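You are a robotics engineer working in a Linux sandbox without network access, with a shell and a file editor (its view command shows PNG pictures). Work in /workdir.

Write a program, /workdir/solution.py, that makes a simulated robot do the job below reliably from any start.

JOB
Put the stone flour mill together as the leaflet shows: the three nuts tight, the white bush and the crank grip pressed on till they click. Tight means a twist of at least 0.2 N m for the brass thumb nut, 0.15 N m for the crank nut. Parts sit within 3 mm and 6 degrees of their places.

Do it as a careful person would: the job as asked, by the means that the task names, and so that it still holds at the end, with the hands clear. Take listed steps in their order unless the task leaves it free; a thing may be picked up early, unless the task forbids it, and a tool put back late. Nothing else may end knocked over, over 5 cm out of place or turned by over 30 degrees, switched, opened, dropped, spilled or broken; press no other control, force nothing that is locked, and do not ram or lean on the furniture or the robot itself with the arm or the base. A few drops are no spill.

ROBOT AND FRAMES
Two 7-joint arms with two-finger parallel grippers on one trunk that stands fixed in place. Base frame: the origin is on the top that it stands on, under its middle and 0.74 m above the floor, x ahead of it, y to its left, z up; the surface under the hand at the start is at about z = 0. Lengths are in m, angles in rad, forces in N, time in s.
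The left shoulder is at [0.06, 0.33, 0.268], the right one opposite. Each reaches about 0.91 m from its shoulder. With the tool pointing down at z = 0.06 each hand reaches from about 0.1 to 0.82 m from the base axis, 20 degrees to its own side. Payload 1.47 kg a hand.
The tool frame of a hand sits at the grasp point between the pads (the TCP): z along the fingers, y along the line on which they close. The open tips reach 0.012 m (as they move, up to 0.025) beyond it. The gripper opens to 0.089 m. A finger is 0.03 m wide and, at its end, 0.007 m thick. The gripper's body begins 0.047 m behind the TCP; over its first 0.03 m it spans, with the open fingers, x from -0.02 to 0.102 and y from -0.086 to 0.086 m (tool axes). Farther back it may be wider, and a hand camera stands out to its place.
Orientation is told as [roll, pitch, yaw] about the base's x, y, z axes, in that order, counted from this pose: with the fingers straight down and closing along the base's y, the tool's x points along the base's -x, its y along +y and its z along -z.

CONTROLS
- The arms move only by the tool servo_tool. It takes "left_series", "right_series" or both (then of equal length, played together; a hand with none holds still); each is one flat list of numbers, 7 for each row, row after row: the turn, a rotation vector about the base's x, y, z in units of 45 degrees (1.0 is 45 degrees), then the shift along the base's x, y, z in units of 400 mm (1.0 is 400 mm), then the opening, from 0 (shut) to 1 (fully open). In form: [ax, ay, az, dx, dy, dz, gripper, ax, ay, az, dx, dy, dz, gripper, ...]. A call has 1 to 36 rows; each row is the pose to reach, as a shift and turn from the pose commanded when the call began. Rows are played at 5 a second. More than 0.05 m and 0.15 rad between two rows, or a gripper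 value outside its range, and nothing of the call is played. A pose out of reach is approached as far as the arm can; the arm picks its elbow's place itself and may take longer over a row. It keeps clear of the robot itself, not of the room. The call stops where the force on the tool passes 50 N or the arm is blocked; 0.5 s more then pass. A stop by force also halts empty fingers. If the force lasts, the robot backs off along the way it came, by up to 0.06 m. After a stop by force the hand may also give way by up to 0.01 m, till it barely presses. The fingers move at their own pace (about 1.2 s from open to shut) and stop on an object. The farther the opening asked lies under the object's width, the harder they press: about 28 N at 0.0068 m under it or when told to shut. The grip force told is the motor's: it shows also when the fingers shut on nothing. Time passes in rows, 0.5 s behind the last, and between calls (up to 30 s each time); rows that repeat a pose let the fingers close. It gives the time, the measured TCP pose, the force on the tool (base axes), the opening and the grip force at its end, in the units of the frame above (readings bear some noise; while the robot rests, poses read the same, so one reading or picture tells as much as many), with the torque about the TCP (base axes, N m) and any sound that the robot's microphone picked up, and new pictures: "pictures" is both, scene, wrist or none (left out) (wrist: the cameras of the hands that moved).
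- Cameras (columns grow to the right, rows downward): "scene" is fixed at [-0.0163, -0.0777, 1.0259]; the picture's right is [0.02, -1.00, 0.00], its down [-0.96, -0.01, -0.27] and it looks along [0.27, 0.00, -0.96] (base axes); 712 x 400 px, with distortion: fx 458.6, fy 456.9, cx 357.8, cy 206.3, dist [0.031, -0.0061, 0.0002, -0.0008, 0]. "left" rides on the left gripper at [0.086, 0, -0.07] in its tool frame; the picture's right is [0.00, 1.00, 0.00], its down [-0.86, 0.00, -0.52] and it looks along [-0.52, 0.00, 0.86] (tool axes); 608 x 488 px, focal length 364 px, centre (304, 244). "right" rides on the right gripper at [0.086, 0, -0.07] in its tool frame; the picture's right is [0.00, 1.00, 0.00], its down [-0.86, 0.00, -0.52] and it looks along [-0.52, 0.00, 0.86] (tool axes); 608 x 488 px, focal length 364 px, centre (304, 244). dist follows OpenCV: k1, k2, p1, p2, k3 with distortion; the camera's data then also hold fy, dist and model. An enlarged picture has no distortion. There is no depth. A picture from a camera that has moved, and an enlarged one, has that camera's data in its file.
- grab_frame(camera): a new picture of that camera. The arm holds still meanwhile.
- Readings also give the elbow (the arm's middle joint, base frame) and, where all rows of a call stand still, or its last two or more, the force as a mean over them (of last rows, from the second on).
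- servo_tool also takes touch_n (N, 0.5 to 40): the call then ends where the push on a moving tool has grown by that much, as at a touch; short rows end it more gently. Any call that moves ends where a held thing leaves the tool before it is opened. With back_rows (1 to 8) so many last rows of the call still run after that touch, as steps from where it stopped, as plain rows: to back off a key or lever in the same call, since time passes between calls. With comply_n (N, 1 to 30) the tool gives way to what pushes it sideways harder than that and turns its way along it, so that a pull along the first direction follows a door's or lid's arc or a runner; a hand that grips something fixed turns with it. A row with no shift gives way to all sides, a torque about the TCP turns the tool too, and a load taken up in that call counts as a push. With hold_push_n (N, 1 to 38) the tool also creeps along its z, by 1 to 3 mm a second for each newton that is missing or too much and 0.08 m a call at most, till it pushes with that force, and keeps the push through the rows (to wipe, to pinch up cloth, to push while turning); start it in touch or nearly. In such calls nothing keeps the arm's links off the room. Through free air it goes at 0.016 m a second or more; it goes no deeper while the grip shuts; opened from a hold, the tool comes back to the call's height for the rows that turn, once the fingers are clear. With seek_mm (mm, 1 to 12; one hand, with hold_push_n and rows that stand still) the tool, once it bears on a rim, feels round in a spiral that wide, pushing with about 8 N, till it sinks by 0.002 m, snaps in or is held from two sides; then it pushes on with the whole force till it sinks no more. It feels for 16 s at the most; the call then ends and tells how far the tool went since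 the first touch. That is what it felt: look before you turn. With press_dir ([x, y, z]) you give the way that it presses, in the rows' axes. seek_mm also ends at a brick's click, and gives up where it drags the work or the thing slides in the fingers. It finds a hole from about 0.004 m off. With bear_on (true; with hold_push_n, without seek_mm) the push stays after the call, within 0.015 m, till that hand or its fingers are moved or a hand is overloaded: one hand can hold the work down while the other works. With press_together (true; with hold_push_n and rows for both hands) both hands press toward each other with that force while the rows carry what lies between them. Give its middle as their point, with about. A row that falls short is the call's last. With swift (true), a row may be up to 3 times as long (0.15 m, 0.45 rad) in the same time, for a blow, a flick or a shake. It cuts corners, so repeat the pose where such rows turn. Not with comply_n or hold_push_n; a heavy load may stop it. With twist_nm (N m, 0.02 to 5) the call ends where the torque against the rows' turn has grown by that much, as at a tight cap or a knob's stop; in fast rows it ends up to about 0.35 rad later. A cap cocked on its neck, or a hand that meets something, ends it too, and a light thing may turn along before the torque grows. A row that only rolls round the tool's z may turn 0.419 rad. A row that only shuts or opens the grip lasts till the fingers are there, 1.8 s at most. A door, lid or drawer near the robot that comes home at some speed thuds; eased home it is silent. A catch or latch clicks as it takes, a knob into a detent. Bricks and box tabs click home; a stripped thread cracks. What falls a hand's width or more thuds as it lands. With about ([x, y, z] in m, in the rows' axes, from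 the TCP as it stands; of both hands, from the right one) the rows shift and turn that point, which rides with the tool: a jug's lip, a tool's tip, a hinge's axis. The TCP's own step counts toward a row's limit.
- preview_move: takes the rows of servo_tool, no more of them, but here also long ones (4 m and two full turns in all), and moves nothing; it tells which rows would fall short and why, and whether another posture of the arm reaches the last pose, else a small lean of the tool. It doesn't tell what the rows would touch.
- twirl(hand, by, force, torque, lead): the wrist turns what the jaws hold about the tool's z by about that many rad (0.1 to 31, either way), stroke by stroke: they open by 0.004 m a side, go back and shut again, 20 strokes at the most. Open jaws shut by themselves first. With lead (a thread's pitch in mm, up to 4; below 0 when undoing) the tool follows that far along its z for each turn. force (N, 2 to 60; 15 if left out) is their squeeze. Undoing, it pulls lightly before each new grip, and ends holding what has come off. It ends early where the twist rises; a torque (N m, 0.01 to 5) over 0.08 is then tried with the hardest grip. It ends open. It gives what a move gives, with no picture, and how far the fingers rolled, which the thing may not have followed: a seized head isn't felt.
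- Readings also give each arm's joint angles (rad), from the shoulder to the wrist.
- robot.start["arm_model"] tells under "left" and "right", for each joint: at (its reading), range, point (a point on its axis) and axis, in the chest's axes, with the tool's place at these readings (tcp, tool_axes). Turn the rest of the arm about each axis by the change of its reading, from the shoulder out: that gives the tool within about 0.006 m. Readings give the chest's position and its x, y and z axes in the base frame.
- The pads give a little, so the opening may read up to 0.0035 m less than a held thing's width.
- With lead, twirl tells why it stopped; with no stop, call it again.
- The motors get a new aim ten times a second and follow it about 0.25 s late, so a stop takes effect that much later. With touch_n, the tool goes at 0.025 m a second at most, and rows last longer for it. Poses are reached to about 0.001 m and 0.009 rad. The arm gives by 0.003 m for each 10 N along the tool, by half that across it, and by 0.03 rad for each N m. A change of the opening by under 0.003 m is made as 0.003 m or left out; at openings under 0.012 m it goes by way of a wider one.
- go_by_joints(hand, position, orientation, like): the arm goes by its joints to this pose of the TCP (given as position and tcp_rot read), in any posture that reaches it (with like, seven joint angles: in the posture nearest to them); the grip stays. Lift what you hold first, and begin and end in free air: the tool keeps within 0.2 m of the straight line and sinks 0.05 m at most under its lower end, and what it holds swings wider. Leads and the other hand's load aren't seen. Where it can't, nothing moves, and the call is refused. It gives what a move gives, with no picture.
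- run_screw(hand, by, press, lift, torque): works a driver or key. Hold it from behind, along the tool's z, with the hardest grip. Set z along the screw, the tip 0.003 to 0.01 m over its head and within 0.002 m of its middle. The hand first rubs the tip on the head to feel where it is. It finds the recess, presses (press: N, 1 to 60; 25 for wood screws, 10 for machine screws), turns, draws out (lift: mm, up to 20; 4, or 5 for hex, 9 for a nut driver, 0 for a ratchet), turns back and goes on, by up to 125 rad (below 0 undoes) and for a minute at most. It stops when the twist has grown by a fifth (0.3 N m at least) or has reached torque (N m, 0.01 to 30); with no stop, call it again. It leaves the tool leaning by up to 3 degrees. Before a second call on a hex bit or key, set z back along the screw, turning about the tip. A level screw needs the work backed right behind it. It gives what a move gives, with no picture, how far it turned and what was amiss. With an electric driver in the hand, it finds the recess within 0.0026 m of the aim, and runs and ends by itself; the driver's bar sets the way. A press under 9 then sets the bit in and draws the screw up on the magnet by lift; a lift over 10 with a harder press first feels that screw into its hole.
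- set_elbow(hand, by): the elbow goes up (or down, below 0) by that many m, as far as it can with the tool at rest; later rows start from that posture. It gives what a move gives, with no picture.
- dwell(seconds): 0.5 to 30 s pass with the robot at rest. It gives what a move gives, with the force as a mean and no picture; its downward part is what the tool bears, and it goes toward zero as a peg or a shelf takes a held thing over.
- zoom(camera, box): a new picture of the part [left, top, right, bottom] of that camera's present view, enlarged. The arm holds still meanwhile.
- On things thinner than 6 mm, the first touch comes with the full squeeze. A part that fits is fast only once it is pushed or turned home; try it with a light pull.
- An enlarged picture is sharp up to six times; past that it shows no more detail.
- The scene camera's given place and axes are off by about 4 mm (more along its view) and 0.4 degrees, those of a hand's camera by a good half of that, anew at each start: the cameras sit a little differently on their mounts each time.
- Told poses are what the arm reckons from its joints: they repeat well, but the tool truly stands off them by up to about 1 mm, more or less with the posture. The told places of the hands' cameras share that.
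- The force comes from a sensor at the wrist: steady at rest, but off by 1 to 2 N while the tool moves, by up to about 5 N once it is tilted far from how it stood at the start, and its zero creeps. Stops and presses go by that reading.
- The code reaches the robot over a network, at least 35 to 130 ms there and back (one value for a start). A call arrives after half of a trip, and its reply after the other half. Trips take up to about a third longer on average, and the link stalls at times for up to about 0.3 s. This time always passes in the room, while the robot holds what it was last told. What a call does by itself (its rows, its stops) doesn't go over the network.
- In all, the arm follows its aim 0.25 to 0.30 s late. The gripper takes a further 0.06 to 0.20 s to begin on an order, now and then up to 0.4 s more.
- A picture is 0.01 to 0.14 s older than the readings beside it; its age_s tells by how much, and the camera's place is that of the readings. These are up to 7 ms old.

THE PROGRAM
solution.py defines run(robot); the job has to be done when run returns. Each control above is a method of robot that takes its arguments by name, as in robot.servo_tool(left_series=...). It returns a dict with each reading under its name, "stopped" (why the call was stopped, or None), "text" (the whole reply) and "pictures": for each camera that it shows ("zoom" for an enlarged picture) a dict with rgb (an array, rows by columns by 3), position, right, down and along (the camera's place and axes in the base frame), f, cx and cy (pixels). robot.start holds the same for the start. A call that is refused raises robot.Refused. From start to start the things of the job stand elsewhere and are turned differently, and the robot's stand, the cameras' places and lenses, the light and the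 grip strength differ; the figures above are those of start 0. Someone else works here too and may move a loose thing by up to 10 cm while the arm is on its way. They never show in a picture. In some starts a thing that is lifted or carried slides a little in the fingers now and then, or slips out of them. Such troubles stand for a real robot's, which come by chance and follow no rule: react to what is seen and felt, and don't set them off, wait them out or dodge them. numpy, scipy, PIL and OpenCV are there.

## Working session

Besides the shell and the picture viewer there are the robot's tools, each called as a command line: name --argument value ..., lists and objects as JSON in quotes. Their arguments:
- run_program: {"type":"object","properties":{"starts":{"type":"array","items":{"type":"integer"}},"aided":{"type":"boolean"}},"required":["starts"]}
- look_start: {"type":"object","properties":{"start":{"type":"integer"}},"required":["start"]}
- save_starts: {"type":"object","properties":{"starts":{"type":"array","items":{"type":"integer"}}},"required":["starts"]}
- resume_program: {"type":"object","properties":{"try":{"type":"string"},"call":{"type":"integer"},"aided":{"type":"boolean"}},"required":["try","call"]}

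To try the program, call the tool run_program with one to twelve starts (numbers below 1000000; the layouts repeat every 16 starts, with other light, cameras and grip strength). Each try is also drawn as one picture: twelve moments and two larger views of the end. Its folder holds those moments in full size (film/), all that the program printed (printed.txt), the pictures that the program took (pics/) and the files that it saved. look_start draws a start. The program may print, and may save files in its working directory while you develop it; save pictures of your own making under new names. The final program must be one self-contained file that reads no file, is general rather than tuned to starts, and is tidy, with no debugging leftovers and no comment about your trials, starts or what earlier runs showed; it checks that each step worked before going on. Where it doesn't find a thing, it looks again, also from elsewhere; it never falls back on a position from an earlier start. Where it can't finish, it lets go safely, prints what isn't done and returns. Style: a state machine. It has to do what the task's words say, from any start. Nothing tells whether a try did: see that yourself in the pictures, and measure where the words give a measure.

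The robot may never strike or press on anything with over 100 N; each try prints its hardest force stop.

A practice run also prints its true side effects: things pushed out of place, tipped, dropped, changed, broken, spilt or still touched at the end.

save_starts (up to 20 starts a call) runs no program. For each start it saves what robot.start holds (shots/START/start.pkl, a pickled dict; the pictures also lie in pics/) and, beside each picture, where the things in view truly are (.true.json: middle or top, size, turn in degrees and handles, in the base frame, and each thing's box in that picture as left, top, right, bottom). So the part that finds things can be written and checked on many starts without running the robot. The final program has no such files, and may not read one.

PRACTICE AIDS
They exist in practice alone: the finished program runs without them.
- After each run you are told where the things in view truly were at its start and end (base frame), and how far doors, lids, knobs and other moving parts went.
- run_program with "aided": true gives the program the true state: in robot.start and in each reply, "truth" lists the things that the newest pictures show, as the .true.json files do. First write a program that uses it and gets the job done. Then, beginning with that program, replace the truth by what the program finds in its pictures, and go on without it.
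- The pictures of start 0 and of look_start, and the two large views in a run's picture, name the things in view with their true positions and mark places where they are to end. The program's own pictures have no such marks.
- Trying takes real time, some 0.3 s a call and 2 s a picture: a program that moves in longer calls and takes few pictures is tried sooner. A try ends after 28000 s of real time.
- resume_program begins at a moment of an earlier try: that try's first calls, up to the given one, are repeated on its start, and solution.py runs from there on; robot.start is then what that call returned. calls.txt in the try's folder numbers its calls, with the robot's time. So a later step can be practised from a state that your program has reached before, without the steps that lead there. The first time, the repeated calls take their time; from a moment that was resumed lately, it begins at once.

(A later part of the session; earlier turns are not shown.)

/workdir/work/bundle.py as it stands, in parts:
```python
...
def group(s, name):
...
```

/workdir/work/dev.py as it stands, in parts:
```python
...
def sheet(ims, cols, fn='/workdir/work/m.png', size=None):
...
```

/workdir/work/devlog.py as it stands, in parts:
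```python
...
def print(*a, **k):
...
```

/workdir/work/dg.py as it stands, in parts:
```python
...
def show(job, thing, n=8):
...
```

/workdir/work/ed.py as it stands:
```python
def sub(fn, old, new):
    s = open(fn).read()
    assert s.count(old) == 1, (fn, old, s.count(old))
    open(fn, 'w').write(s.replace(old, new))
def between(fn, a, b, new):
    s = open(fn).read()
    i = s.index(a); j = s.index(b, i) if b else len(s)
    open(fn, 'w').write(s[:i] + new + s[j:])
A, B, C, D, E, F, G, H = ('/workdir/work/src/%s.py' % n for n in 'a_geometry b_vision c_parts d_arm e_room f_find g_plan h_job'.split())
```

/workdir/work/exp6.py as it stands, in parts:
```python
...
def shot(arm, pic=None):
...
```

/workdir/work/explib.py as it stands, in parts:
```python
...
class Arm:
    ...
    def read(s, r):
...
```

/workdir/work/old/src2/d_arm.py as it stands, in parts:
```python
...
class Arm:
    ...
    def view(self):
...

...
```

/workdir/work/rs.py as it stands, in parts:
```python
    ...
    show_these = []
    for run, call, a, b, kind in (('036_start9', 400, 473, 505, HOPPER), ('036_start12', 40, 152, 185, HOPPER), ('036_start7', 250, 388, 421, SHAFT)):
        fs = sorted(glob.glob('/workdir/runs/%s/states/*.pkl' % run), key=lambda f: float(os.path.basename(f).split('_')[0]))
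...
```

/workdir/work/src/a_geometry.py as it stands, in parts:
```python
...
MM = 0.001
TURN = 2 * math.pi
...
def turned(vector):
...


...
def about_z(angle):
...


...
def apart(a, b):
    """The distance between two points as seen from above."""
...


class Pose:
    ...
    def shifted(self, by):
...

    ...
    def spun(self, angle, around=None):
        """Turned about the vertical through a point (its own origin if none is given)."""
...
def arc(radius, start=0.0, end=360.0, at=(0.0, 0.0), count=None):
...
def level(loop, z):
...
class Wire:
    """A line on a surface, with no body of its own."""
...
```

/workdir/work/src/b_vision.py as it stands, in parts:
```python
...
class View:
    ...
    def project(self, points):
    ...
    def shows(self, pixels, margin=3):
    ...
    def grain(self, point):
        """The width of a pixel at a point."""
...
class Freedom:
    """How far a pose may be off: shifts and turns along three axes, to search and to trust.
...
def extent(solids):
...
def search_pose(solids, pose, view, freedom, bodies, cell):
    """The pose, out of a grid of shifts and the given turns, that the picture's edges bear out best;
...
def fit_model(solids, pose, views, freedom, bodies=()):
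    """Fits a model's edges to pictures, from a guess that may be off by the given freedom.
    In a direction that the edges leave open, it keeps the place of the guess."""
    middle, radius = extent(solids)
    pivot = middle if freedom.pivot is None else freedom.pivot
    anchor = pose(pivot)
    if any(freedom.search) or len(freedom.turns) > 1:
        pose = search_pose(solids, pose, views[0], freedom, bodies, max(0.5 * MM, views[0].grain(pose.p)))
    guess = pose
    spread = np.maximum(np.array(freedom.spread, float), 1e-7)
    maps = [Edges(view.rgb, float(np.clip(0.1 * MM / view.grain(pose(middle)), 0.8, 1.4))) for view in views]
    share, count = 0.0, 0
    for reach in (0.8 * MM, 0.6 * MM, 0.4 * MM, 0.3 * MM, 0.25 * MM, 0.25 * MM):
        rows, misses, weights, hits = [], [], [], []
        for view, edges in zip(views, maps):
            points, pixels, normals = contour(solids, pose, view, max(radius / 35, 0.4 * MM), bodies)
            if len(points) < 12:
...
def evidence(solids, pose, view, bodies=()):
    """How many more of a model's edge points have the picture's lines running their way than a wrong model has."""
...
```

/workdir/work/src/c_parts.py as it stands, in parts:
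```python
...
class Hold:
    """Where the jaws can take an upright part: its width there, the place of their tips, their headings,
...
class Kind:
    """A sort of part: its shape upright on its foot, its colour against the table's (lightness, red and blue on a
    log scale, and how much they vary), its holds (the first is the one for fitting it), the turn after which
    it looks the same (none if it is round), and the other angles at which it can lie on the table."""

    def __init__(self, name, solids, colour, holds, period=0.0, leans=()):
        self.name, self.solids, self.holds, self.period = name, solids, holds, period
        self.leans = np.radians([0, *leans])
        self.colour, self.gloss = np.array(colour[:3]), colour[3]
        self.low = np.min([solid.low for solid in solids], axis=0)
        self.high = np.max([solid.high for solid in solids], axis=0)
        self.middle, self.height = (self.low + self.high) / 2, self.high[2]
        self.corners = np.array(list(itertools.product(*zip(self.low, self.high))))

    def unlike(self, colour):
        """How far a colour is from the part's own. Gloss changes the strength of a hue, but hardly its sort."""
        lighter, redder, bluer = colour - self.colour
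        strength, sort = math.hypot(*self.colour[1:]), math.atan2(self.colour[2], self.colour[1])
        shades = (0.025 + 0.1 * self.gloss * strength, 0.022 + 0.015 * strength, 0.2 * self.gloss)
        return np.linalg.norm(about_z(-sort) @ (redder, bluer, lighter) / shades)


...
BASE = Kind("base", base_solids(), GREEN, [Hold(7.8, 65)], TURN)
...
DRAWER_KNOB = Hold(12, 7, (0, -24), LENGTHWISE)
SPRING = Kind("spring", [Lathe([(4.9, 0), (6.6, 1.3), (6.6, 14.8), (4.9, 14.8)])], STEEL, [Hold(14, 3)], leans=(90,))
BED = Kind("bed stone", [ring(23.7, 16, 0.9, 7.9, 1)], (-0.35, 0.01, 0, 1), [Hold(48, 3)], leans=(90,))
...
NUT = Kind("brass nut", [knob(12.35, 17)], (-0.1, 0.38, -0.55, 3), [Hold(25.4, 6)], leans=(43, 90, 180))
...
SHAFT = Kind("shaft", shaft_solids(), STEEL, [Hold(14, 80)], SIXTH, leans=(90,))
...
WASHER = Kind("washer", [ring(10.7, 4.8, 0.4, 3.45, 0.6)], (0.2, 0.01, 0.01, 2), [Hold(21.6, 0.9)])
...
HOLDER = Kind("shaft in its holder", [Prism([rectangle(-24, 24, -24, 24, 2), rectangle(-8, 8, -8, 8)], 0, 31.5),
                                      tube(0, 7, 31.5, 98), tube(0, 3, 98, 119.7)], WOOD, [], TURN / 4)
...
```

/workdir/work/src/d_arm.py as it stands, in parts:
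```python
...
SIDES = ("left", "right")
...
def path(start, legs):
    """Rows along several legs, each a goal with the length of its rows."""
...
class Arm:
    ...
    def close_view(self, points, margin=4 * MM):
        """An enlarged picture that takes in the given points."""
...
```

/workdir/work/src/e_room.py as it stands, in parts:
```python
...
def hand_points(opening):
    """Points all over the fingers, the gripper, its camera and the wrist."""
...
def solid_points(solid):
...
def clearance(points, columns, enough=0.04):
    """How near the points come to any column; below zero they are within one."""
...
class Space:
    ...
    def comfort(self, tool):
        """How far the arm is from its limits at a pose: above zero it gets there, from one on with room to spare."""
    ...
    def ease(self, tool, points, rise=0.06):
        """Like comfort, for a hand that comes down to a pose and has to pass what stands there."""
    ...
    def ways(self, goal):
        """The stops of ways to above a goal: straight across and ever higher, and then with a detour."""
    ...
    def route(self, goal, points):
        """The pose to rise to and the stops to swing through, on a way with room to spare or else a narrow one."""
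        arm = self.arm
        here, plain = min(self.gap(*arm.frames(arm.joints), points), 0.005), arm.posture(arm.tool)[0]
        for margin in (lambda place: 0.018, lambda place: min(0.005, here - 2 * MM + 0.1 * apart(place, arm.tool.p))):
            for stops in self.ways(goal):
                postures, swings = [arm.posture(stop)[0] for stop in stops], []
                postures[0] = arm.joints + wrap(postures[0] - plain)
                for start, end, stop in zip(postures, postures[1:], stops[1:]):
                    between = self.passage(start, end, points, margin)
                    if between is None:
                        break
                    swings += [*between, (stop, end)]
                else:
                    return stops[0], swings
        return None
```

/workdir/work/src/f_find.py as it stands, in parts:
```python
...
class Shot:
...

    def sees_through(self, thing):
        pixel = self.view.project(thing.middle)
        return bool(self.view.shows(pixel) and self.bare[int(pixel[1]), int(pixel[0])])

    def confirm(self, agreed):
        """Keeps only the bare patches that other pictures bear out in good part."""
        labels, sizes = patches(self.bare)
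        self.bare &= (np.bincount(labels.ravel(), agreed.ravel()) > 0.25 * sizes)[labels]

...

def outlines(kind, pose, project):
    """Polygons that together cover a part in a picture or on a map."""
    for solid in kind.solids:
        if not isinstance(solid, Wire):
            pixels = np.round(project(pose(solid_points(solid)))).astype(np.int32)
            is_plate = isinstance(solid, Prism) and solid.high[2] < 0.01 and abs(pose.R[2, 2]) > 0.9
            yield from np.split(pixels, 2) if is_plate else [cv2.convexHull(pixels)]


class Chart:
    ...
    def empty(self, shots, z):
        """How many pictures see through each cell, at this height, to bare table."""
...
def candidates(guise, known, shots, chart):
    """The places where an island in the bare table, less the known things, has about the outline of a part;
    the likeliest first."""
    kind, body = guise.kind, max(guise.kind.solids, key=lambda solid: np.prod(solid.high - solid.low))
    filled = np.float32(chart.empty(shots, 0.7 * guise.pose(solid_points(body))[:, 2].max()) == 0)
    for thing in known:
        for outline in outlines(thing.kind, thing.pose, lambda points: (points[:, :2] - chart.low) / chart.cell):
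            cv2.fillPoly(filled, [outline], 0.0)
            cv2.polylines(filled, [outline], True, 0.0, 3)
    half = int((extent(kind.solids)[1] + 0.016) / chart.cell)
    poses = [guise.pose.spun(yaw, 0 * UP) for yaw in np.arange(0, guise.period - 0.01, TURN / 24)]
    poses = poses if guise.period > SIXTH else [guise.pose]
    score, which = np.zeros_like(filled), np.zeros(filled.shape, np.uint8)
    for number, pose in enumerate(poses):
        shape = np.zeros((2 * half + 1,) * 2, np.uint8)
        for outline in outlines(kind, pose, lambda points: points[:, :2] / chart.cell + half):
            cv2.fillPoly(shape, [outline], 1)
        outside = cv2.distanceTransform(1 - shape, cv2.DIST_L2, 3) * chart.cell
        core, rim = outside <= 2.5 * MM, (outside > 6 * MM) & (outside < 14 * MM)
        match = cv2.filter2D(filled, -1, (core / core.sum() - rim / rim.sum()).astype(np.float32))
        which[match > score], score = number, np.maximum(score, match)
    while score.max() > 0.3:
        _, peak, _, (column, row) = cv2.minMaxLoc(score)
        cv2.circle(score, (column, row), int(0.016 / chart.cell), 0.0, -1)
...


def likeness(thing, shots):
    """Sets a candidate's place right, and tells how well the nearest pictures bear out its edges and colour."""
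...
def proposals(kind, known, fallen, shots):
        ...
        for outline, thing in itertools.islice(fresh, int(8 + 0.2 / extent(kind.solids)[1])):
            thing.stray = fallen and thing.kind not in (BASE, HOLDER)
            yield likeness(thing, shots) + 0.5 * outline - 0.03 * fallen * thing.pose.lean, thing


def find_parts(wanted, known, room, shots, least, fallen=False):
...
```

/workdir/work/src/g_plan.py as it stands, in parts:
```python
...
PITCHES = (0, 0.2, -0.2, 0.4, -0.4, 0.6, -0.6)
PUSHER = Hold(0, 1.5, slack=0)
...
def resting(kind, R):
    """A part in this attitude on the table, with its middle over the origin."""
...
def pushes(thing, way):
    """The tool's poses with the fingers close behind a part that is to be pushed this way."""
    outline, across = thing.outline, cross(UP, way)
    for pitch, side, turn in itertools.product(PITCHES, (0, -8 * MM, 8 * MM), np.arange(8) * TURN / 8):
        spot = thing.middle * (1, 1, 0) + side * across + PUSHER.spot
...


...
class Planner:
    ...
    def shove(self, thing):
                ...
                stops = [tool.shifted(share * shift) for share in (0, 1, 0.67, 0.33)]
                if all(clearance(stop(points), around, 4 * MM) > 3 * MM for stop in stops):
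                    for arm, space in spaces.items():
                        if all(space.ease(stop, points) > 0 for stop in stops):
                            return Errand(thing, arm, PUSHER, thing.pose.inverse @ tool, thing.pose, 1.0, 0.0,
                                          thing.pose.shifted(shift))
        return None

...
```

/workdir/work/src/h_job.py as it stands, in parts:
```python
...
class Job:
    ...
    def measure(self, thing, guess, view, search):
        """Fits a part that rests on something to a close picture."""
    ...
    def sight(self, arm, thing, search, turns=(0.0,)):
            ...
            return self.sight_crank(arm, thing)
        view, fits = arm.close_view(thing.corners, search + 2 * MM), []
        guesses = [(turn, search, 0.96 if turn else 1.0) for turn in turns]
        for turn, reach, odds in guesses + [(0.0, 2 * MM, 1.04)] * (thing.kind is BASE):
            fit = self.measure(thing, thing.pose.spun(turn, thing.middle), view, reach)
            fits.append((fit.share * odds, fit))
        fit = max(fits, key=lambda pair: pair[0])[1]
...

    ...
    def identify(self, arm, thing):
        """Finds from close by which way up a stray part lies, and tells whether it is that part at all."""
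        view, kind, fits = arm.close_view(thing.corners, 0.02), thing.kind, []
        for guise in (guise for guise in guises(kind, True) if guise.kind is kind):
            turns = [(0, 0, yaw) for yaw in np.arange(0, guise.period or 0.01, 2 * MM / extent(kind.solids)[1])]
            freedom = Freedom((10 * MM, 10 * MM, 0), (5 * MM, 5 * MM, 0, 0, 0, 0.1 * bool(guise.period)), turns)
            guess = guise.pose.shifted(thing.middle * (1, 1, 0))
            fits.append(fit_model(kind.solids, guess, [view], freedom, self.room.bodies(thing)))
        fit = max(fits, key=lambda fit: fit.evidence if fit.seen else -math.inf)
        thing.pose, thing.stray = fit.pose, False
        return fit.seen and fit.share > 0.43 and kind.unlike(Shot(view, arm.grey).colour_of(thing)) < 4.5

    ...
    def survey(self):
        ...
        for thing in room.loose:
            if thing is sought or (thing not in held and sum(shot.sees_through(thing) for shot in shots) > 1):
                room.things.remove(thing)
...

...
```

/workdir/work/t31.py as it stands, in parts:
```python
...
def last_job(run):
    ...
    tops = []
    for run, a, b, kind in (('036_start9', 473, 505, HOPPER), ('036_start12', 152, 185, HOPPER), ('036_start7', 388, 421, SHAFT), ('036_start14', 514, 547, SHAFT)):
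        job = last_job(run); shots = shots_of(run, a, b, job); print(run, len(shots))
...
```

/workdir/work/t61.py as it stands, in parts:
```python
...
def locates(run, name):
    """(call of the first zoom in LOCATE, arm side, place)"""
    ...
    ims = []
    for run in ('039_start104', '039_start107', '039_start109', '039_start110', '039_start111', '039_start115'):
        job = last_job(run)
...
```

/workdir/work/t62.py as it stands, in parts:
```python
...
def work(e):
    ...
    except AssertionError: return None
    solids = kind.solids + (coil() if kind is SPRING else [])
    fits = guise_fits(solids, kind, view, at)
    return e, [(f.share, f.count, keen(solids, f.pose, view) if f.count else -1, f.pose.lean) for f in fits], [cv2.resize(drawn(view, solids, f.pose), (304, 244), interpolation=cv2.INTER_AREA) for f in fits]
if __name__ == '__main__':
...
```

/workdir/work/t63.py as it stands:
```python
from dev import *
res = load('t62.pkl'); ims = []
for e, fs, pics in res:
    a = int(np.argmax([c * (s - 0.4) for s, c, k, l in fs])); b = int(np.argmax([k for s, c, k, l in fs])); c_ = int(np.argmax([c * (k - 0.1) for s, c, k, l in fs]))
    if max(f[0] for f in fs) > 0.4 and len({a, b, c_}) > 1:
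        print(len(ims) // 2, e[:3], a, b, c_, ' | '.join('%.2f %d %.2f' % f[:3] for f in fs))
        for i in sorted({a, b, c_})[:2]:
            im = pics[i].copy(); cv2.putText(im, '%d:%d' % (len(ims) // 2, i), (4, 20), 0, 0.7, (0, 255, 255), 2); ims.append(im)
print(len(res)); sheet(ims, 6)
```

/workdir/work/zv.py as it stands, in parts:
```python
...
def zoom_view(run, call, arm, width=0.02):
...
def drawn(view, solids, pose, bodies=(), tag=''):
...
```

View /workdir/work/m.png

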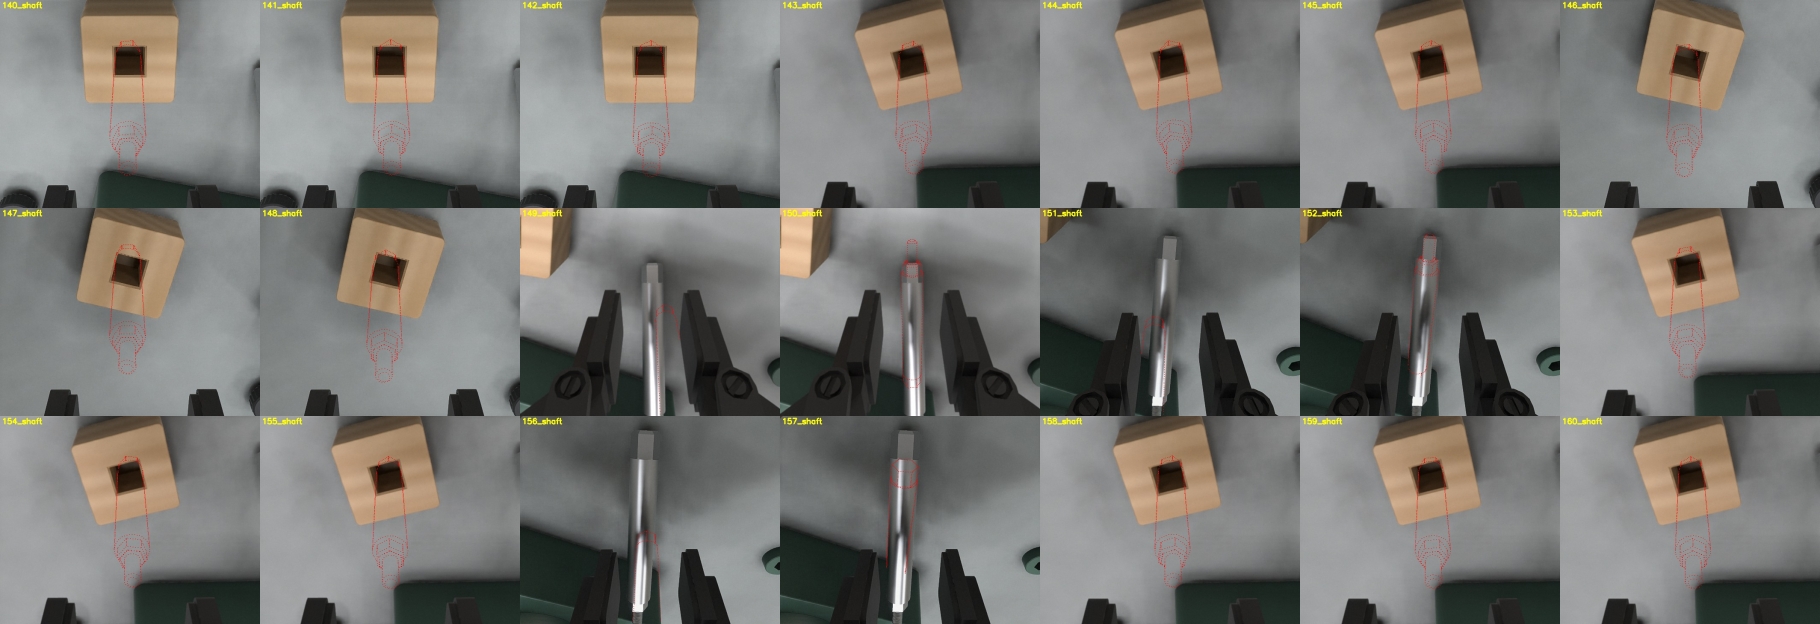

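```bash
cd /workdir/work; python3 - <<'EOF'
from ed import *
# spring's coils, evidence
sub(C, '''    it looks the same (none if it is round), and the other angles at which it can lie on the table."""

    def __init__(self, name, solids, colour, holds, period=0.0, leans=()):
        self.name, self.solids, self.holds, self.period = name, solids, holds, period
''', '''    it looks the same (none if it is round), the other angles at which it can lie on the table, and lines on it
    that only help to tell which way it lies."""

    def __init__(self, name, solids, colour, holds, period=0.0, leans=(), marks=()):
        self.name, self.solids, self.holds, self.period, self.marks = name, solids, holds, period, marks
        self.body = max(solids, key=lambda solid: np.prod(solid.high - solid.low))
''')
sub(C, '''STEEL, [Hold(14, 3)], leans=(90,))''', '''STEEL, [Hold(14, 3)], leans=(90,),
              marks=[Wire(level(arc(6.62), z)) for z in np.arange(2.4, 14, 2.35)])''')
sub(F, '''    kind, body = guise.kind, max(guise.kind.solids, key=lambda solid: np.prod(solid.high - solid.low))
    filled = np.float32(chart.empty(shots, 0.7 * guise.pose(solid_points(body))[:, 2].max()) == 0)
''', '''    kind = guise.kind
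    filled = np.float32(chart.empty(shots, 0.7 * guise.pose(solid_points(kind.body))[:, 2].max()) == 0)
''')
sub(F, '''    def sees_through(self, thing):''', '''    def sees_through(self, thing):''')
sub(F, '''            thing.stray = fallen and thing.kind not in (BASE, HOLDER)
            yield likeness(thing, shots) + 0.5 * outline - 0.03 * fallen * thing.pose.lean, thing
''', '''            thing.stray = fallen and thing.kind not in (BASE, HOLDER)
            score = likeness(thing, shots) + 0.5 * outline - 0.03 * fallen * thing.pose.lean
            yield score - 0.5 * (fallen and thing.kind is HOLDER and seen_through(thing, shots)), thing
''')
sub(F, '''def outlines(kind, pose, project):''', '''def seen_through(thing, shots):
    """Whether several shots show bare table where a part's middle should be."""
    pixels = [(shot, shot.view.project(thing.middle)) for shot in shots]
    return sum(bool(shot.view.shows(pixel) and shot.bare[int(pixel[1]), int(pixel[0])]) for shot, pixel in pixels) > 1


def outlines(kind, pose, project):''')
between(F, '    def sees_through(self, thing):', '    def confirm(self', '')
sub(H, '''(thing not in held and sum(shot.sees_through(thing) for shot in shots) > 1)''', '''(thing not in held and seen_through(thing, shots))''')
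sub(H, '''        view, fits = arm.close_view(thing.corners, search + 2 * MM), []
        guesses = [(turn, search, 0.96 if turn else 1.0) for turn in turns]
        for turn, reach, odds in guesses + [(0.0, 2 * MM, 1.04)] * (thing.kind is BASE):
            fit = self.measure(thing, thing.pose.spun(turn, thing.middle), view, reach)
''', '''        view, fits, body = arm.close_view(thing.corners, search + 2 * MM), [], thing.pose(extent([thing.kind.body])[0])
        guesses = [(thing.pose.spun(turn, thing.middle), search, 0.96 if turn else 1.0) for turn in turns]
        guesses += [(thing.pose.spun(math.pi, body), search, 0.96)] * (math.pi in turns and apart(body, thing.middle) > 3 * MM)
        for guess, reach, odds in guesses + [(thing.pose, 2 * MM, 1.04)] * (thing.kind is BASE):
            fit = self.measure(thing, guess, view, reach)
''')
sub(E, '''        for margin in (lambda place: 0.018, lambda place: min(0.005, here - 2 * MM + 0.1 * apart(place, arm.tool.p))):
            for stops in self.ways(goal):
''', '''        for margin in (lambda place: 0.018, lambda place: min(0.005, here - 2 * MM + 0.1 * apart(place, arm.tool.p)),
                       lambda place: min(here, 0.0) - 3 * MM):
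            for stops in self.ways(goal):
''')
EOF
cat > t64.py <<'EOF'
from tp import *
for run, kind in (('039_start106', WASHER), ('039_start110', NUT)):
    job = last_job(run); thing = next(t for t in job.room.loose if t.kind is kind); show(job, thing, 3)
    spaces, points = job.planner.spaces((thing,)), hand_points(PUSHER.opening)
    outline, around = thing.outline, job.room.around(thing); now, runs = clearance(outline, around), np.arange(0.01, 0.125, 0.01)
    print('now', now)
    for bearing in np.arange(36) * TURN / 36:
        way = about_z(bearing)[:, 0]
        rooms = np.array([clearance(outline + run * way, around) for run in runs])
        gains = (rooms - now - 0.1 * runs) * np.cumprod(rooms > min(now, 3 * MM) - 1.5 * MM) * (runs > 0.025)
        if gains.max() > 0:
            shift = runs[gains.argmax()] * way; out = []
            for tool in pushes(thing, way):
                stops = [tool.shifted(share * shift) for share in (0, 1, 0.67, 0.33)]
                out.append((min(clearance(stop(points), around) for stop in stops), stops))
            c, stops = max(out, key=lambda o: o[0])
            print('%4.0f gain %.3f run %.2f best clear %.4f' % (math.degrees(bearing), gains.max(), runs[gains.argmax()], c), 'lean %.1f' % (math.pi - stops[0].lean), why(spaces[job.arms[0]], stops[0], points))
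EOF
python3 t64.py
```

```text
thing washer [ 0.406 -0.022  0.002] axis [ 0. -0.  1.] base [0.34 0.04 0.  ]
336 picks 0 feasible
   left lean 0.20 ease -0.01 rest 0.00 leeway 0.302 hand(pt [103.  17. -72.] col [0.34 0.04] top 0.11)=-2.47 q7^=-0.01
   left lean 0.00 ease -0.20 rest 0.00 leeway 0.304 hand(pt [  92.   17. -100.] col [0.34 0.04] top 0.16)=-2.25 q7=-0.20
   left lean 0.20 ease -0.05 rest 0.00 leeway 0.306 hand(pt [ 70. -17. -62.] col [0.34 0.04] top 0.11)=-2.61 q7^=-0.05
now 0.004347190260887146
  20 gain 0.001 run 0.03 best clear -0.0081 lean 0.0 hand(pt [-46. -12. -78.] col [0.39 0.02] top 0.12)=-0.75 links(pt [0.34 0.02 0.27] col [0.34 0.04] top 0.20)=1.51
  30 gain 0.015 run 0.10 best clear -0.0048 lean 0.6 hand(pt [  46.   15. -300.] col [ 0.58 -0.19] top 0.28)=-0.53 table=1.40
  40 gain 0.012 run 0.09 best clear -0.0022 lean 0.6 hand(pt [-15.  14.  13.] col [0.34 0.04] top 0.05)=-0.42 table=1.40
  50 gain 0.011 run 0.08 best clear 0.0004 lean 0.6 hand(pt [15. -7. 24.] col [0.34 0.04] top 0.05)=-0.22 q7=-0.01
  60 gain 0.003 run 0.09 best clear 0.0017 lean 0.6 q7=-0.16 q7^=-0.13
 240 gain 0.029 run 0.07 best clear 0.0019 lean 0.6 hand(pt [-15.  14.  13.] col [0.34 0.04] top 0.05)=0.09 table=1.40
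 250 gain 0.029 run 0.07 best clear -0.0007 lean 0.6 hand(pt [15. -7. 24.] col [0.34 0.04] top 0.05)=-0.31 q7=-0.26
 260 gain 0.029 run 0.06 best clear -0.0052 lean 0.6 hand(pt [15.  7. 24.] col [0.34 0.04] top 0.05)=-0.68 q7=-0.09
 270 gain 0.030 run 0.06 best clear -0.0065 lean 0.6 hand(pt [ 15. -14.  13.] col [0.34 0.04] top 0.05)=-0.79 q7=0.12
 280 gain 0.030 run 0.06 best clear -0.0111 lean 0.6 hand(pt [ 15. -14.  13.] col [0.34 0.04] top 0.05)=-1.18 q7=-0.04
 290 gain 0.028 run 0.07 best clear -0.0148 lean 0.6 hand(pt [15. 14. 13.] col [0.34 0.04] top 0.05)=-1.48 q7=0.33
 300 gain 0.027 run 0.09 best clear -0.0176 lean 0.6 hand(pt [ 15. -14.  13.] col [0.34 0.04] top 0.05)=-1.72 q7=0.29
 310 gain 0.026 run 0.10 best clear -0.0195 lean 0.6 hand(pt [15. 14. 13.] col [0.34 0.04] top 0.05)=-1.88 q7=0.55
 320 gain 0.018 run 0.10 best clear -0.0201 lean 0.6 hand(pt [ -7. -14.  13.] col [0.34 0.04] top 0.05)=-1.92 q7=0.54
thing brass nut [ 0.403 -0.005  0.008] axis [0. 0. 1.] base [ 0.35  -0.088  0.   ]
336 picks 0 feasible
   left lean 0.20 ease -0.00 rest 0.00 leeway 0.316 hand(pt [-19. -70. -47.] col [ 0.35 -0.09] top 0.11)=-2.37 q7^=-0.00
   left lean 0.00 ease -0.20 rest 0.00 leeway 0.314 hand(pt [-19. -70. -47.] col [ 0.35 -0.09] top 0.11)=-2.61 q7^=-0.20
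   left lean 0.20 ease -0.05 rest 0.00 leeway 0.313 hand(pt [ 10. -70. -47.] col [ 0.35 -0.09] top 0.11)=-2.46 q7^=-0.05
now 0.004463806748390198
  60 gain 0.027 run 0.09 best clear -0.0202 lean 0.6 hand(pt [ -0. -14.  13.] col [ 0.35 -0.09] top 0.05)=-1.93 q7=-0.34
  70 gain 0.025 run 0.11 best clear -0.0174 lean 0.6 hand(pt [ 15. -14.  13.] col [ 0.35 -0.09] top 0.05)=-1.70 q7=-0.17
  80 gain 0.017 run 0.05 best clear -0.0101 lean 0.6 hand(pt [15. 14. 13.] col [ 0.35 -0.09] top 0.05)=-1.09 q7=0.92
  90 gain 0.020 run 0.04 best clear -0.0047 lean 0.6 hand(pt [-8. 14.  5.] col [ 0.35 -0.09] top 0.05)=-0.64 q6=0.60
 100 gain 0.026 run 0.04 best clear -0.0037 lean 0.0 hand(pt [-56. -12. -78.] col [ 0.35 -0.09] top 0.11)=-0.56 q7=2.97
 110 gain 0.025 run 0.04 best clear -0.0043 lean 0.0 hand(pt [15.  0. 13.] col [ 0.46 -0.01] top 0.03)=-0.61 q7=2.69
 120 gain 0.027 run 0.04 best clear -0.0042 lean 0.0 hand(pt [-15. -14. -10.] col [ 0.35 -0.09] top 0.05)=-0.60 q7=2.39
 130 gain 0.024 run 0.04 best clear -0.0056 lean 0.6 hand(pt [  27.  -28. -100.] col [ 0.46 -0.01] top 0.10)=-0.59 q6=1.23
 140 gain 0.024 run 0.06 best clear -0.0062 lean 0.0 hand(pt [15.  7.  5.] col [ 0.46 -0.01] top 0.03)=-0.77 q7=1.82
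 150 gain 0.027 run 0.09 best clear -0.0100 lean 0.4 hand(pt [ 8. 14.  5.] col [ 0.46 -0.01] top 0.03)=-1.09 q6=-0.64
 160 gain 0.024 run 0.12 best clear -0.0120 lean 0.4 hand(pt [-15.   0.   5.] col [ 0.46 -0.01] top 0.03)=-1.25 q7=0.64
 170 gain 0.011 run 0.12 best clear -0.0129 lean 0.6 hand(pt [  0. -14.  13.] col [ 0.46 -0.01] top 0.03)=-1.33 q7=0.89
```

```bash
cd /workdir/work; python3 - <<'EOF'
from ed import *
sub(H, '''            fits.append(fit_model(kind.solids, guess, [view], freedom, self.room.bodies(thing)))
        fit = max(fits, key=lambda fit: fit.evidence if fit.seen else -math.inf)
''', '''            fits.append(fit_model(solids, guess, [view], freedom, bodies))
        fit = max(fits, key=lambda fit: evidence(solids, fit.pose, view, bodies) if fit.seen else -math.inf)
''')
sub(H, '''        view, kind, fits = arm.close_view(thing.corners, 0.02), thing.kind, []
''', '''        view, kind, fits = arm.close_view(thing.corners, 0.02), thing.kind, []
        solids, bodies = [*kind.solids, *kind.marks], self.room.bodies(thing)
''')
sub(G, '''                if all(clearance(stop(points), around, 4 * MM) > 3 * MM for stop in stops):
                    for arm, space in spaces.items():
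                        if all(space.ease(stop, points) > 0 for stop in stops):
''', '''                if all(clearance(stop(points), around, 4 * MM) > MM for stop in stops):
                    for arm, space in spaces.items():
                        if all(space.comfort(stop) > 0 and space.ease(stop, points) > -0.17 for stop in stops):
''')
sub(G, '''itertools.product(PITCHES, (0, -8 * MM, 8 * MM), np.arange(8) * TURN / 8):''', '''itertools.product((*PITCHES, 0.8), (0, -8 * MM, 8 * MM), np.arange(8) * TURN / 8):''')
EOF
cat dry3.py; sed -i 's/coil() if kind is SPRING else \[\]/list(kind.marks)/; s/keen(solids, f.pose, view) if f.count else -1/evidence(solids, f.pose, view) if f.count else -99/' t62.py; python3 t62.py; sed -i 's/c_ = int(np.argmax(\[c \* (k - 0.1) for s, c, k, l in fs\]))/c_ = b/; s/len({a, b, c_}) > 1/(a != b or np.diff(sorted(f[2] for f in fs))[-1] < 25)/; s/sorted({a, b, c_})\[:2\]/np.argsort([-f[2] for f in fs])[:2]/' t63.py; python3 t63.py
```

```text
"""Monte Carlo of dropped parts: planning only. dry3.py layouts seed mode(wall|path) [kinds] [-v]"""
from drylib import *
from dg import show
args = [a for a in sys.argv[1:] if a != '-v']; mode = args[2]; only = args[3].split(',') if len(args) > 3 else None
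tally = collections.Counter()
for s in map(int, args[0].split(',')):
    for n, step in enumerate(LEAFLET):
        if n in (6, 10) or only and step.kind.name not in only: continue
        rng = np.random.default_rng([int(args[1]), s, n])
        rb = Kin(s); job = Dry(rb); job.room = room = saved_room(s, job.arms); job.planner = planner = Planner(room)
        if not planner.workable(room.base.pose, 0.1):
            room.move_mill(planner.better_site())
        for earlier in LEAFLET[:n]:
            t = next(t for t in room.loose if t.kind is earlier.kind); t.pose = room.base.pose @ Pose(earlier.at); t.step = earlier
            if earlier.kind is CRANK: t.pose = max(spins(t.pose, SIXTH), key=lambda g: planner.clamp(g, CRANK.height, t, room.fitted(SHAFT))[0])
        thing = next(t for t in room.loose if t.kind is step.kind); home = thing.middle * (1, 1, 0)
        others = room.fixed + [c for t in room.things if t is not thing for c in t.columns] + [foot_of(a) for a in job.arms]
        lean = rng.choice(step.kind.leans if step.kind is not SHAFT else step.kind.leans[1:])
        for _ in range(3000):
            at = room.base.pose.p + rng.uniform(-0.15, 0.15, 3) * (1, 1, 0) if mode == 'wall' else home + max(rng.uniform(-0.5, 0.8), 0) * (room.base.pose.p - home) + rng.normal(size=3) * (0.04, 0.04, 0)
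            trial = Thing(thing.kind, resting(thing.kind, about_z(rng.uniform(0, TURN)) @ turned((0, lean, 0))).shifted(at))
            pts = trial.pose(part_points(trial.kind))
            if clearance(pts, others) > 0 and (mode != 'wall' or clearance(pts, room.base.columns) < 0.015): break
        thing.pose = trial.pose; first = Thing(thing.kind, thing.pose); log = []; t0 = time.process_time(); result = 'worn'; worst = 0
        for _ in range(9):
            t1 = time.process_time(); e = planner.errand_for(step); worst = max(worst, time.process_time() - t1)
            if not e: result = 'NO WAY'; break
            if e.step: result = 'ok'; break
            log.append('%s%s %.0f>%.0f e%.1f' % (e.arm.side[0], 'SHOVE' * (e.hold is PUSHER) if e.thing is thing else '(' + e.thing.kind.name + ')', math.degrees(e.thing.pose.lean), math.degrees(e.rest.lean), e.ease))
            if e.thing.kind is BASE: room.move_mill(e.goal)
            else: e.thing.pose = settled(e.thing.kind, e.goal)
        tally[result] += 1
        if result != 'ok' or worst > 20:
            print(s, '%-12s' % step.kind.name, first.middle[:2].round(3), 'lean %.0f' % math.degrees(lean), 'base', room.base.pose.p[:2].round(2), result, log, 'cpu %.0f' % worst, flush=True)
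            if VERBOSE:
                show(job, thing, 2); sp = planner.spaces((thing,)); pts = hand_points(PUSHER.opening); around = room.around(thing); o = thing.outline; now = clearance(o, around); C = []
                for b in np.arange(36) * TURN / 36:
                    sh = 0.05 * about_z(b)[:, 0]
                    if min(clearance(o + k * sh, around) for k in np.arange(1, 0, -0.16)) > min(now, 3 * MM) - 1.5 * MM:
                        for t in pushes(thing, unit(sh)):
                            for a in sp:
                                if sp[a].comfort(t) > 0: C.append((sp[a].ease(t, pts), math.degrees(b), a, t))
                print('   now %.1f' % (now / MM), 'base yaw %.0f' % math.degrees(room.base.pose.yaw), 'in base', (room.base.pose.inverse(thing.middle) / MM).round(), 'ways', sorted({round(c[1]) for c in C}))
                for e, b, a, t in sorted(C, key=lambda c: -c[0])[:3]: print('   push %.0f' % b, a.side, 'lean %.1f' % (math.pi - t.lean), why(sp[a], t, pts))
print(tally)
135
0 ('037_start85', 'brass nut', 410) 2 1 1 0.37 372 7.00 | 0.44 320 78.49 | 0.54 409 65.53 | 0.17 670 -105.39
1 ('037_start86', 'drawer', 104) 1 0 0 0.48 534 447.89 | 0.59 314 234.07
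2 ('037_start90', 'crank nut', 567) 1 1 1 0.52 378 30.14 | 0.53 368 38.47 | 0.42 407 -58.98 | 0.37 658 -129.82
3 ('039_start104', 'spring', 272) 0 1 1 0.55 586 -112.77 | 0.48 520 18.69
4 ('039_start108', 'shaft', 560) 1 0 0 0.36 121 68.41 | 0.46 245 6.90
135
```

View /workdir/work/m.png

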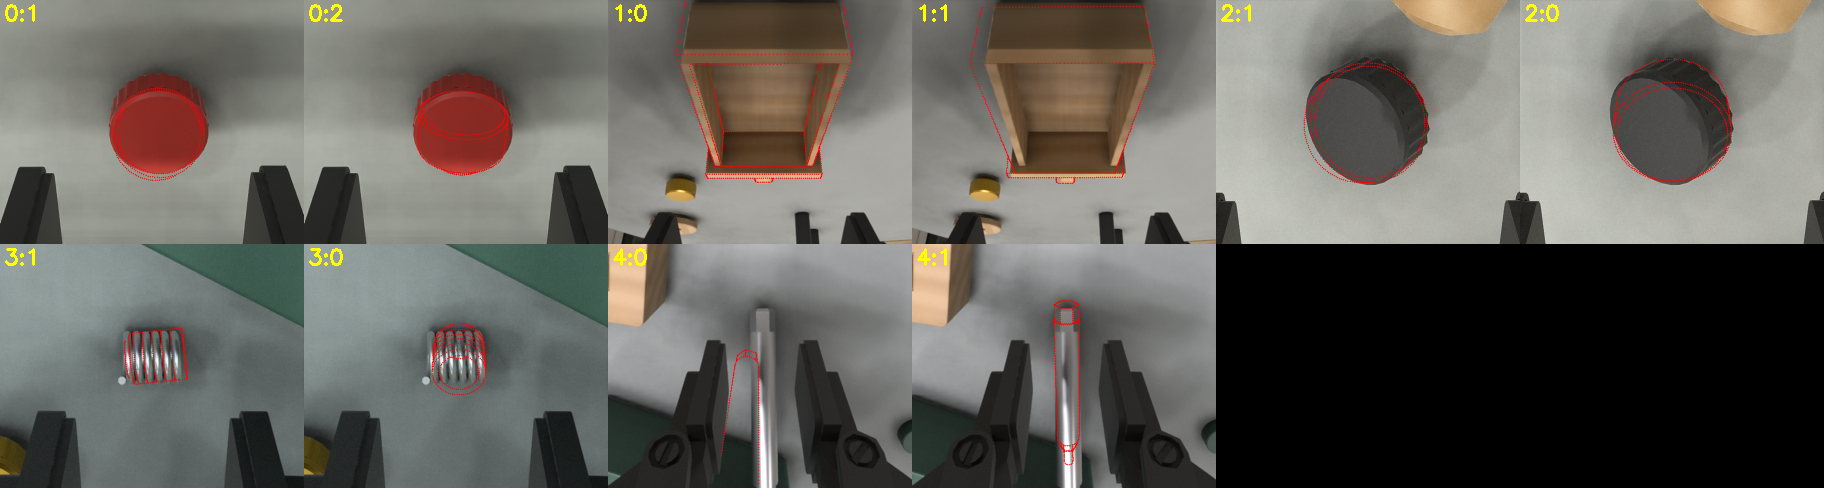

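```bash
cd /workdir/work; for r in 030 031 032 033 034 035 037 038; do for d in ../runs/${r}_start*; do [ -f $d/log.txt ] || continue; n=$(grep -c "^not done" $d/log.txt); grep -h "left the tool" -A3 $d/log.txt | grep -E "^[a-z ]+: " | cut -d: -f1 | sort -u | tr '\n' ',' | sed "s/^/$(basename $d | sed s/_start/:/) fail=$((n>0)) /; s/$/\n/"; done; done | paste - - - | column -t -s $'\t'; (python3 dry3.py 0,1,2,4 1 wall > d3a.txt &  python3 dry3.py 7,8,9,10 1 wall > d3b.txt; wait); cat d3a.txt d3b.txt | cut -c1-170
```

```text
0 spring       [0.345 0.089] lean 90 base [0.31 0.02] NO WAY [] cpu 3
1 bed stone    [0.285 0.057] lean 90 base [0.36 0.02] NO WAY [] cpu 2
1 runner stone [0.443 0.01 ] lean 180 base [0.36 0.02] NO WAY [] cpu 8
1 bush         [0.419 0.1  ] lean 60 base [0.36 0.02] NO WAY [] cpu 5
1 washer       [0.428 0.005] lean 0 base [0.36 0.02] NO WAY [] cpu 8
1 crank grip   [ 0.437 -0.021] lean 87 base [0.36 0.02] NO WAY ['lSHOVE 87>87 e1.0'] cpu 8
2 washer       [0.321 0.126] lean 0 base [0.32 0.06] NO WAY [] cpu 8
4 shaft        [0.282 0.042] lean 90 base [0.35 0.03] NO WAY [] cpu 8
4 crank grip   [0.288 0.068] lean 87 base [0.35 0.03] NO WAY [] cpu 7
Counter({'ok': 59, 'NO WAY': 9})
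7 bush         [ 0.408 -0.111] lean 180 base [ 0.35 -0.07] NO WAY [] cpu 8
9 spring       [0.333 0.198] lean 90 base [0.28 0.12] NO WAY ['lSHOVE 90>90 e1.0'] cpu 5
Counter({'ok': 66, 'NO WAY': 2})bash: column: command not found
```

```bash
cd /workdir/work; python3 - <<'EOF'
import glob, re, collections, os
C = collections.defaultdict(lambda: [0, 0]); N = 0; nd = 0
for r in '029 030 031 032 033 034 035 037 038'.split():
    for d in glob.glob('../runs/%s_start*' % r):
        if not os.path.exists(d + '/log.txt'): continue
        L = open(d + '/log.txt').read().split('\n'); N += 1
        nots = [l for l in L if l.startswith('not done')]; kind = None; kinds = []
        for l in L:
            m = re.match(r'  errand (.*) (left|right) from', l)
            if m: kind = m.group(1)
            if 'left the tool' in l and '!! call' in l: kinds.append(kind)
        nd += bool(kinds)
        for k in set(kinds):
            C[k][0] += 1; C[k][1] += bool(nots and ('the %s is' % k) in nots[0])
print(N, 'starts', nd, 'with drops', dict(C))
EOF
```

```text
58 starts 20 with drops {'drawer': [2, 0], 'crank nut': [1, 1], 'runner stone': [3, 0], 'pillar': [2, 0], 'bed stone': [2, 0], 'bridge': [3, 0], 'casing': [3, 0], 'washer': [3, 0], 'brass nut': [5, 2], 'lid': [3, 1], 'bush': [2, 0], 'crank grip': [1, 1]}
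```

```bash
cd /workdir/work; python3 - <<'EOF'
from ed import *
sub(B, '''        pose = search_pose(solids, pose, views[0], freedom, bodies, max(0.5 * MM, views[0].grain(pose.p)))
''', '''        cell = max(0.5 * MM, views[0].grain(pose.p), max(freedom.search) / 24)
        pose = search_pose(solids, pose, views[0], freedom, bodies, cell)
''')
EOF
cat > t65.py <<'EOF'
from t61 import *
ims = []
for run in ('039_start108', '036_start7', '036_start14', '039_start111'):
    job = last_job(run)
    for z, side, at in locates(run, 'shaft'):
        if at[2] > 0.02: continue
        view, tool = zoom_view(run, z, job.arms[SIDES.index(side)], 0.03); kind = SHAFT; fits = []; t0 = time.process_time()
        for lean in (90, 78, 102, 66, 114, 54, 126):
            turns = [(0, 0, yaw) for yaw in np.arange(0, TURN, 2 * MM / extent(kind.solids)[1])]
            freedom = Freedom((23 * MM, 23 * MM, 0), (5 * MM, 5 * MM, 0, 0, 0, 0.1), turns)
            fits.append(fit_model(kind.solids, resting(kind, turned((0, math.radians(lean), 0))).shifted(at * (1, 1, 0)), [view], freedom))
        ev = [evidence(kind.solids, f.pose, view) if f.seen else -999 for f in fits]; f = fits[int(np.argmax(ev))]
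        print(len(ims), run, z, ' '.join('%.2f/%.0f' % (f.share, e) for f, e in zip(fits, ev)), f.pose(kind.middle), f.pose.R[:, 2], '%.1f s' % (time.process_time() - t0))
        ims.append(drawn(view, kind.solids, f.pose, tag='%d: %.0f' % (len(ims), math.degrees(f.pose.lean))))
sheet(ims, 5, size=(360, 289))
EOF
python3 t65.py
```

```text
0 039_start108 560 0.36/-90 0.42/-69 0.39/-51 0.36/-32 0.40/9 0.57/38 0.35/-37 [ 0.414 -0.108  0.038] [-0.767 -0.257  0.588] 5.9 s
1 039_start108 599 0.40/-73 0.29/-999 0.20/-999 0.24/-999 0.49/-1 0.26/-999 0.23/-999 [ 0.392 -0.111  0.025] [-0.855 -0.321 -0.407] 5.9 s
2 039_start108 676 0.20/-999 0.43/-60 0.29/-999 0.42/-171 0.19/-999 0.22/-999 0.33/-73 [ 0.38  -0.123  0.017] [0.907 0.366 0.208] 6.2 s
3 039_start111 570 0.63/2 0.30/-999 0.42/-79 0.21/-999 0.16/-999 0.30/-999 0.15/-999 [ 0.49  -0.126  0.007] [ 0.878 -0.478 -0.   ] 5.8 s
4 039_start111 586 0.52/59 0.47/-102 0.47/-103 0.25/-999 0.17/-999 0.35/-142 0.16/-999 [ 0.474 -0.121  0.007] [ 0.008 -1.     0.   ] 6.2 s
```

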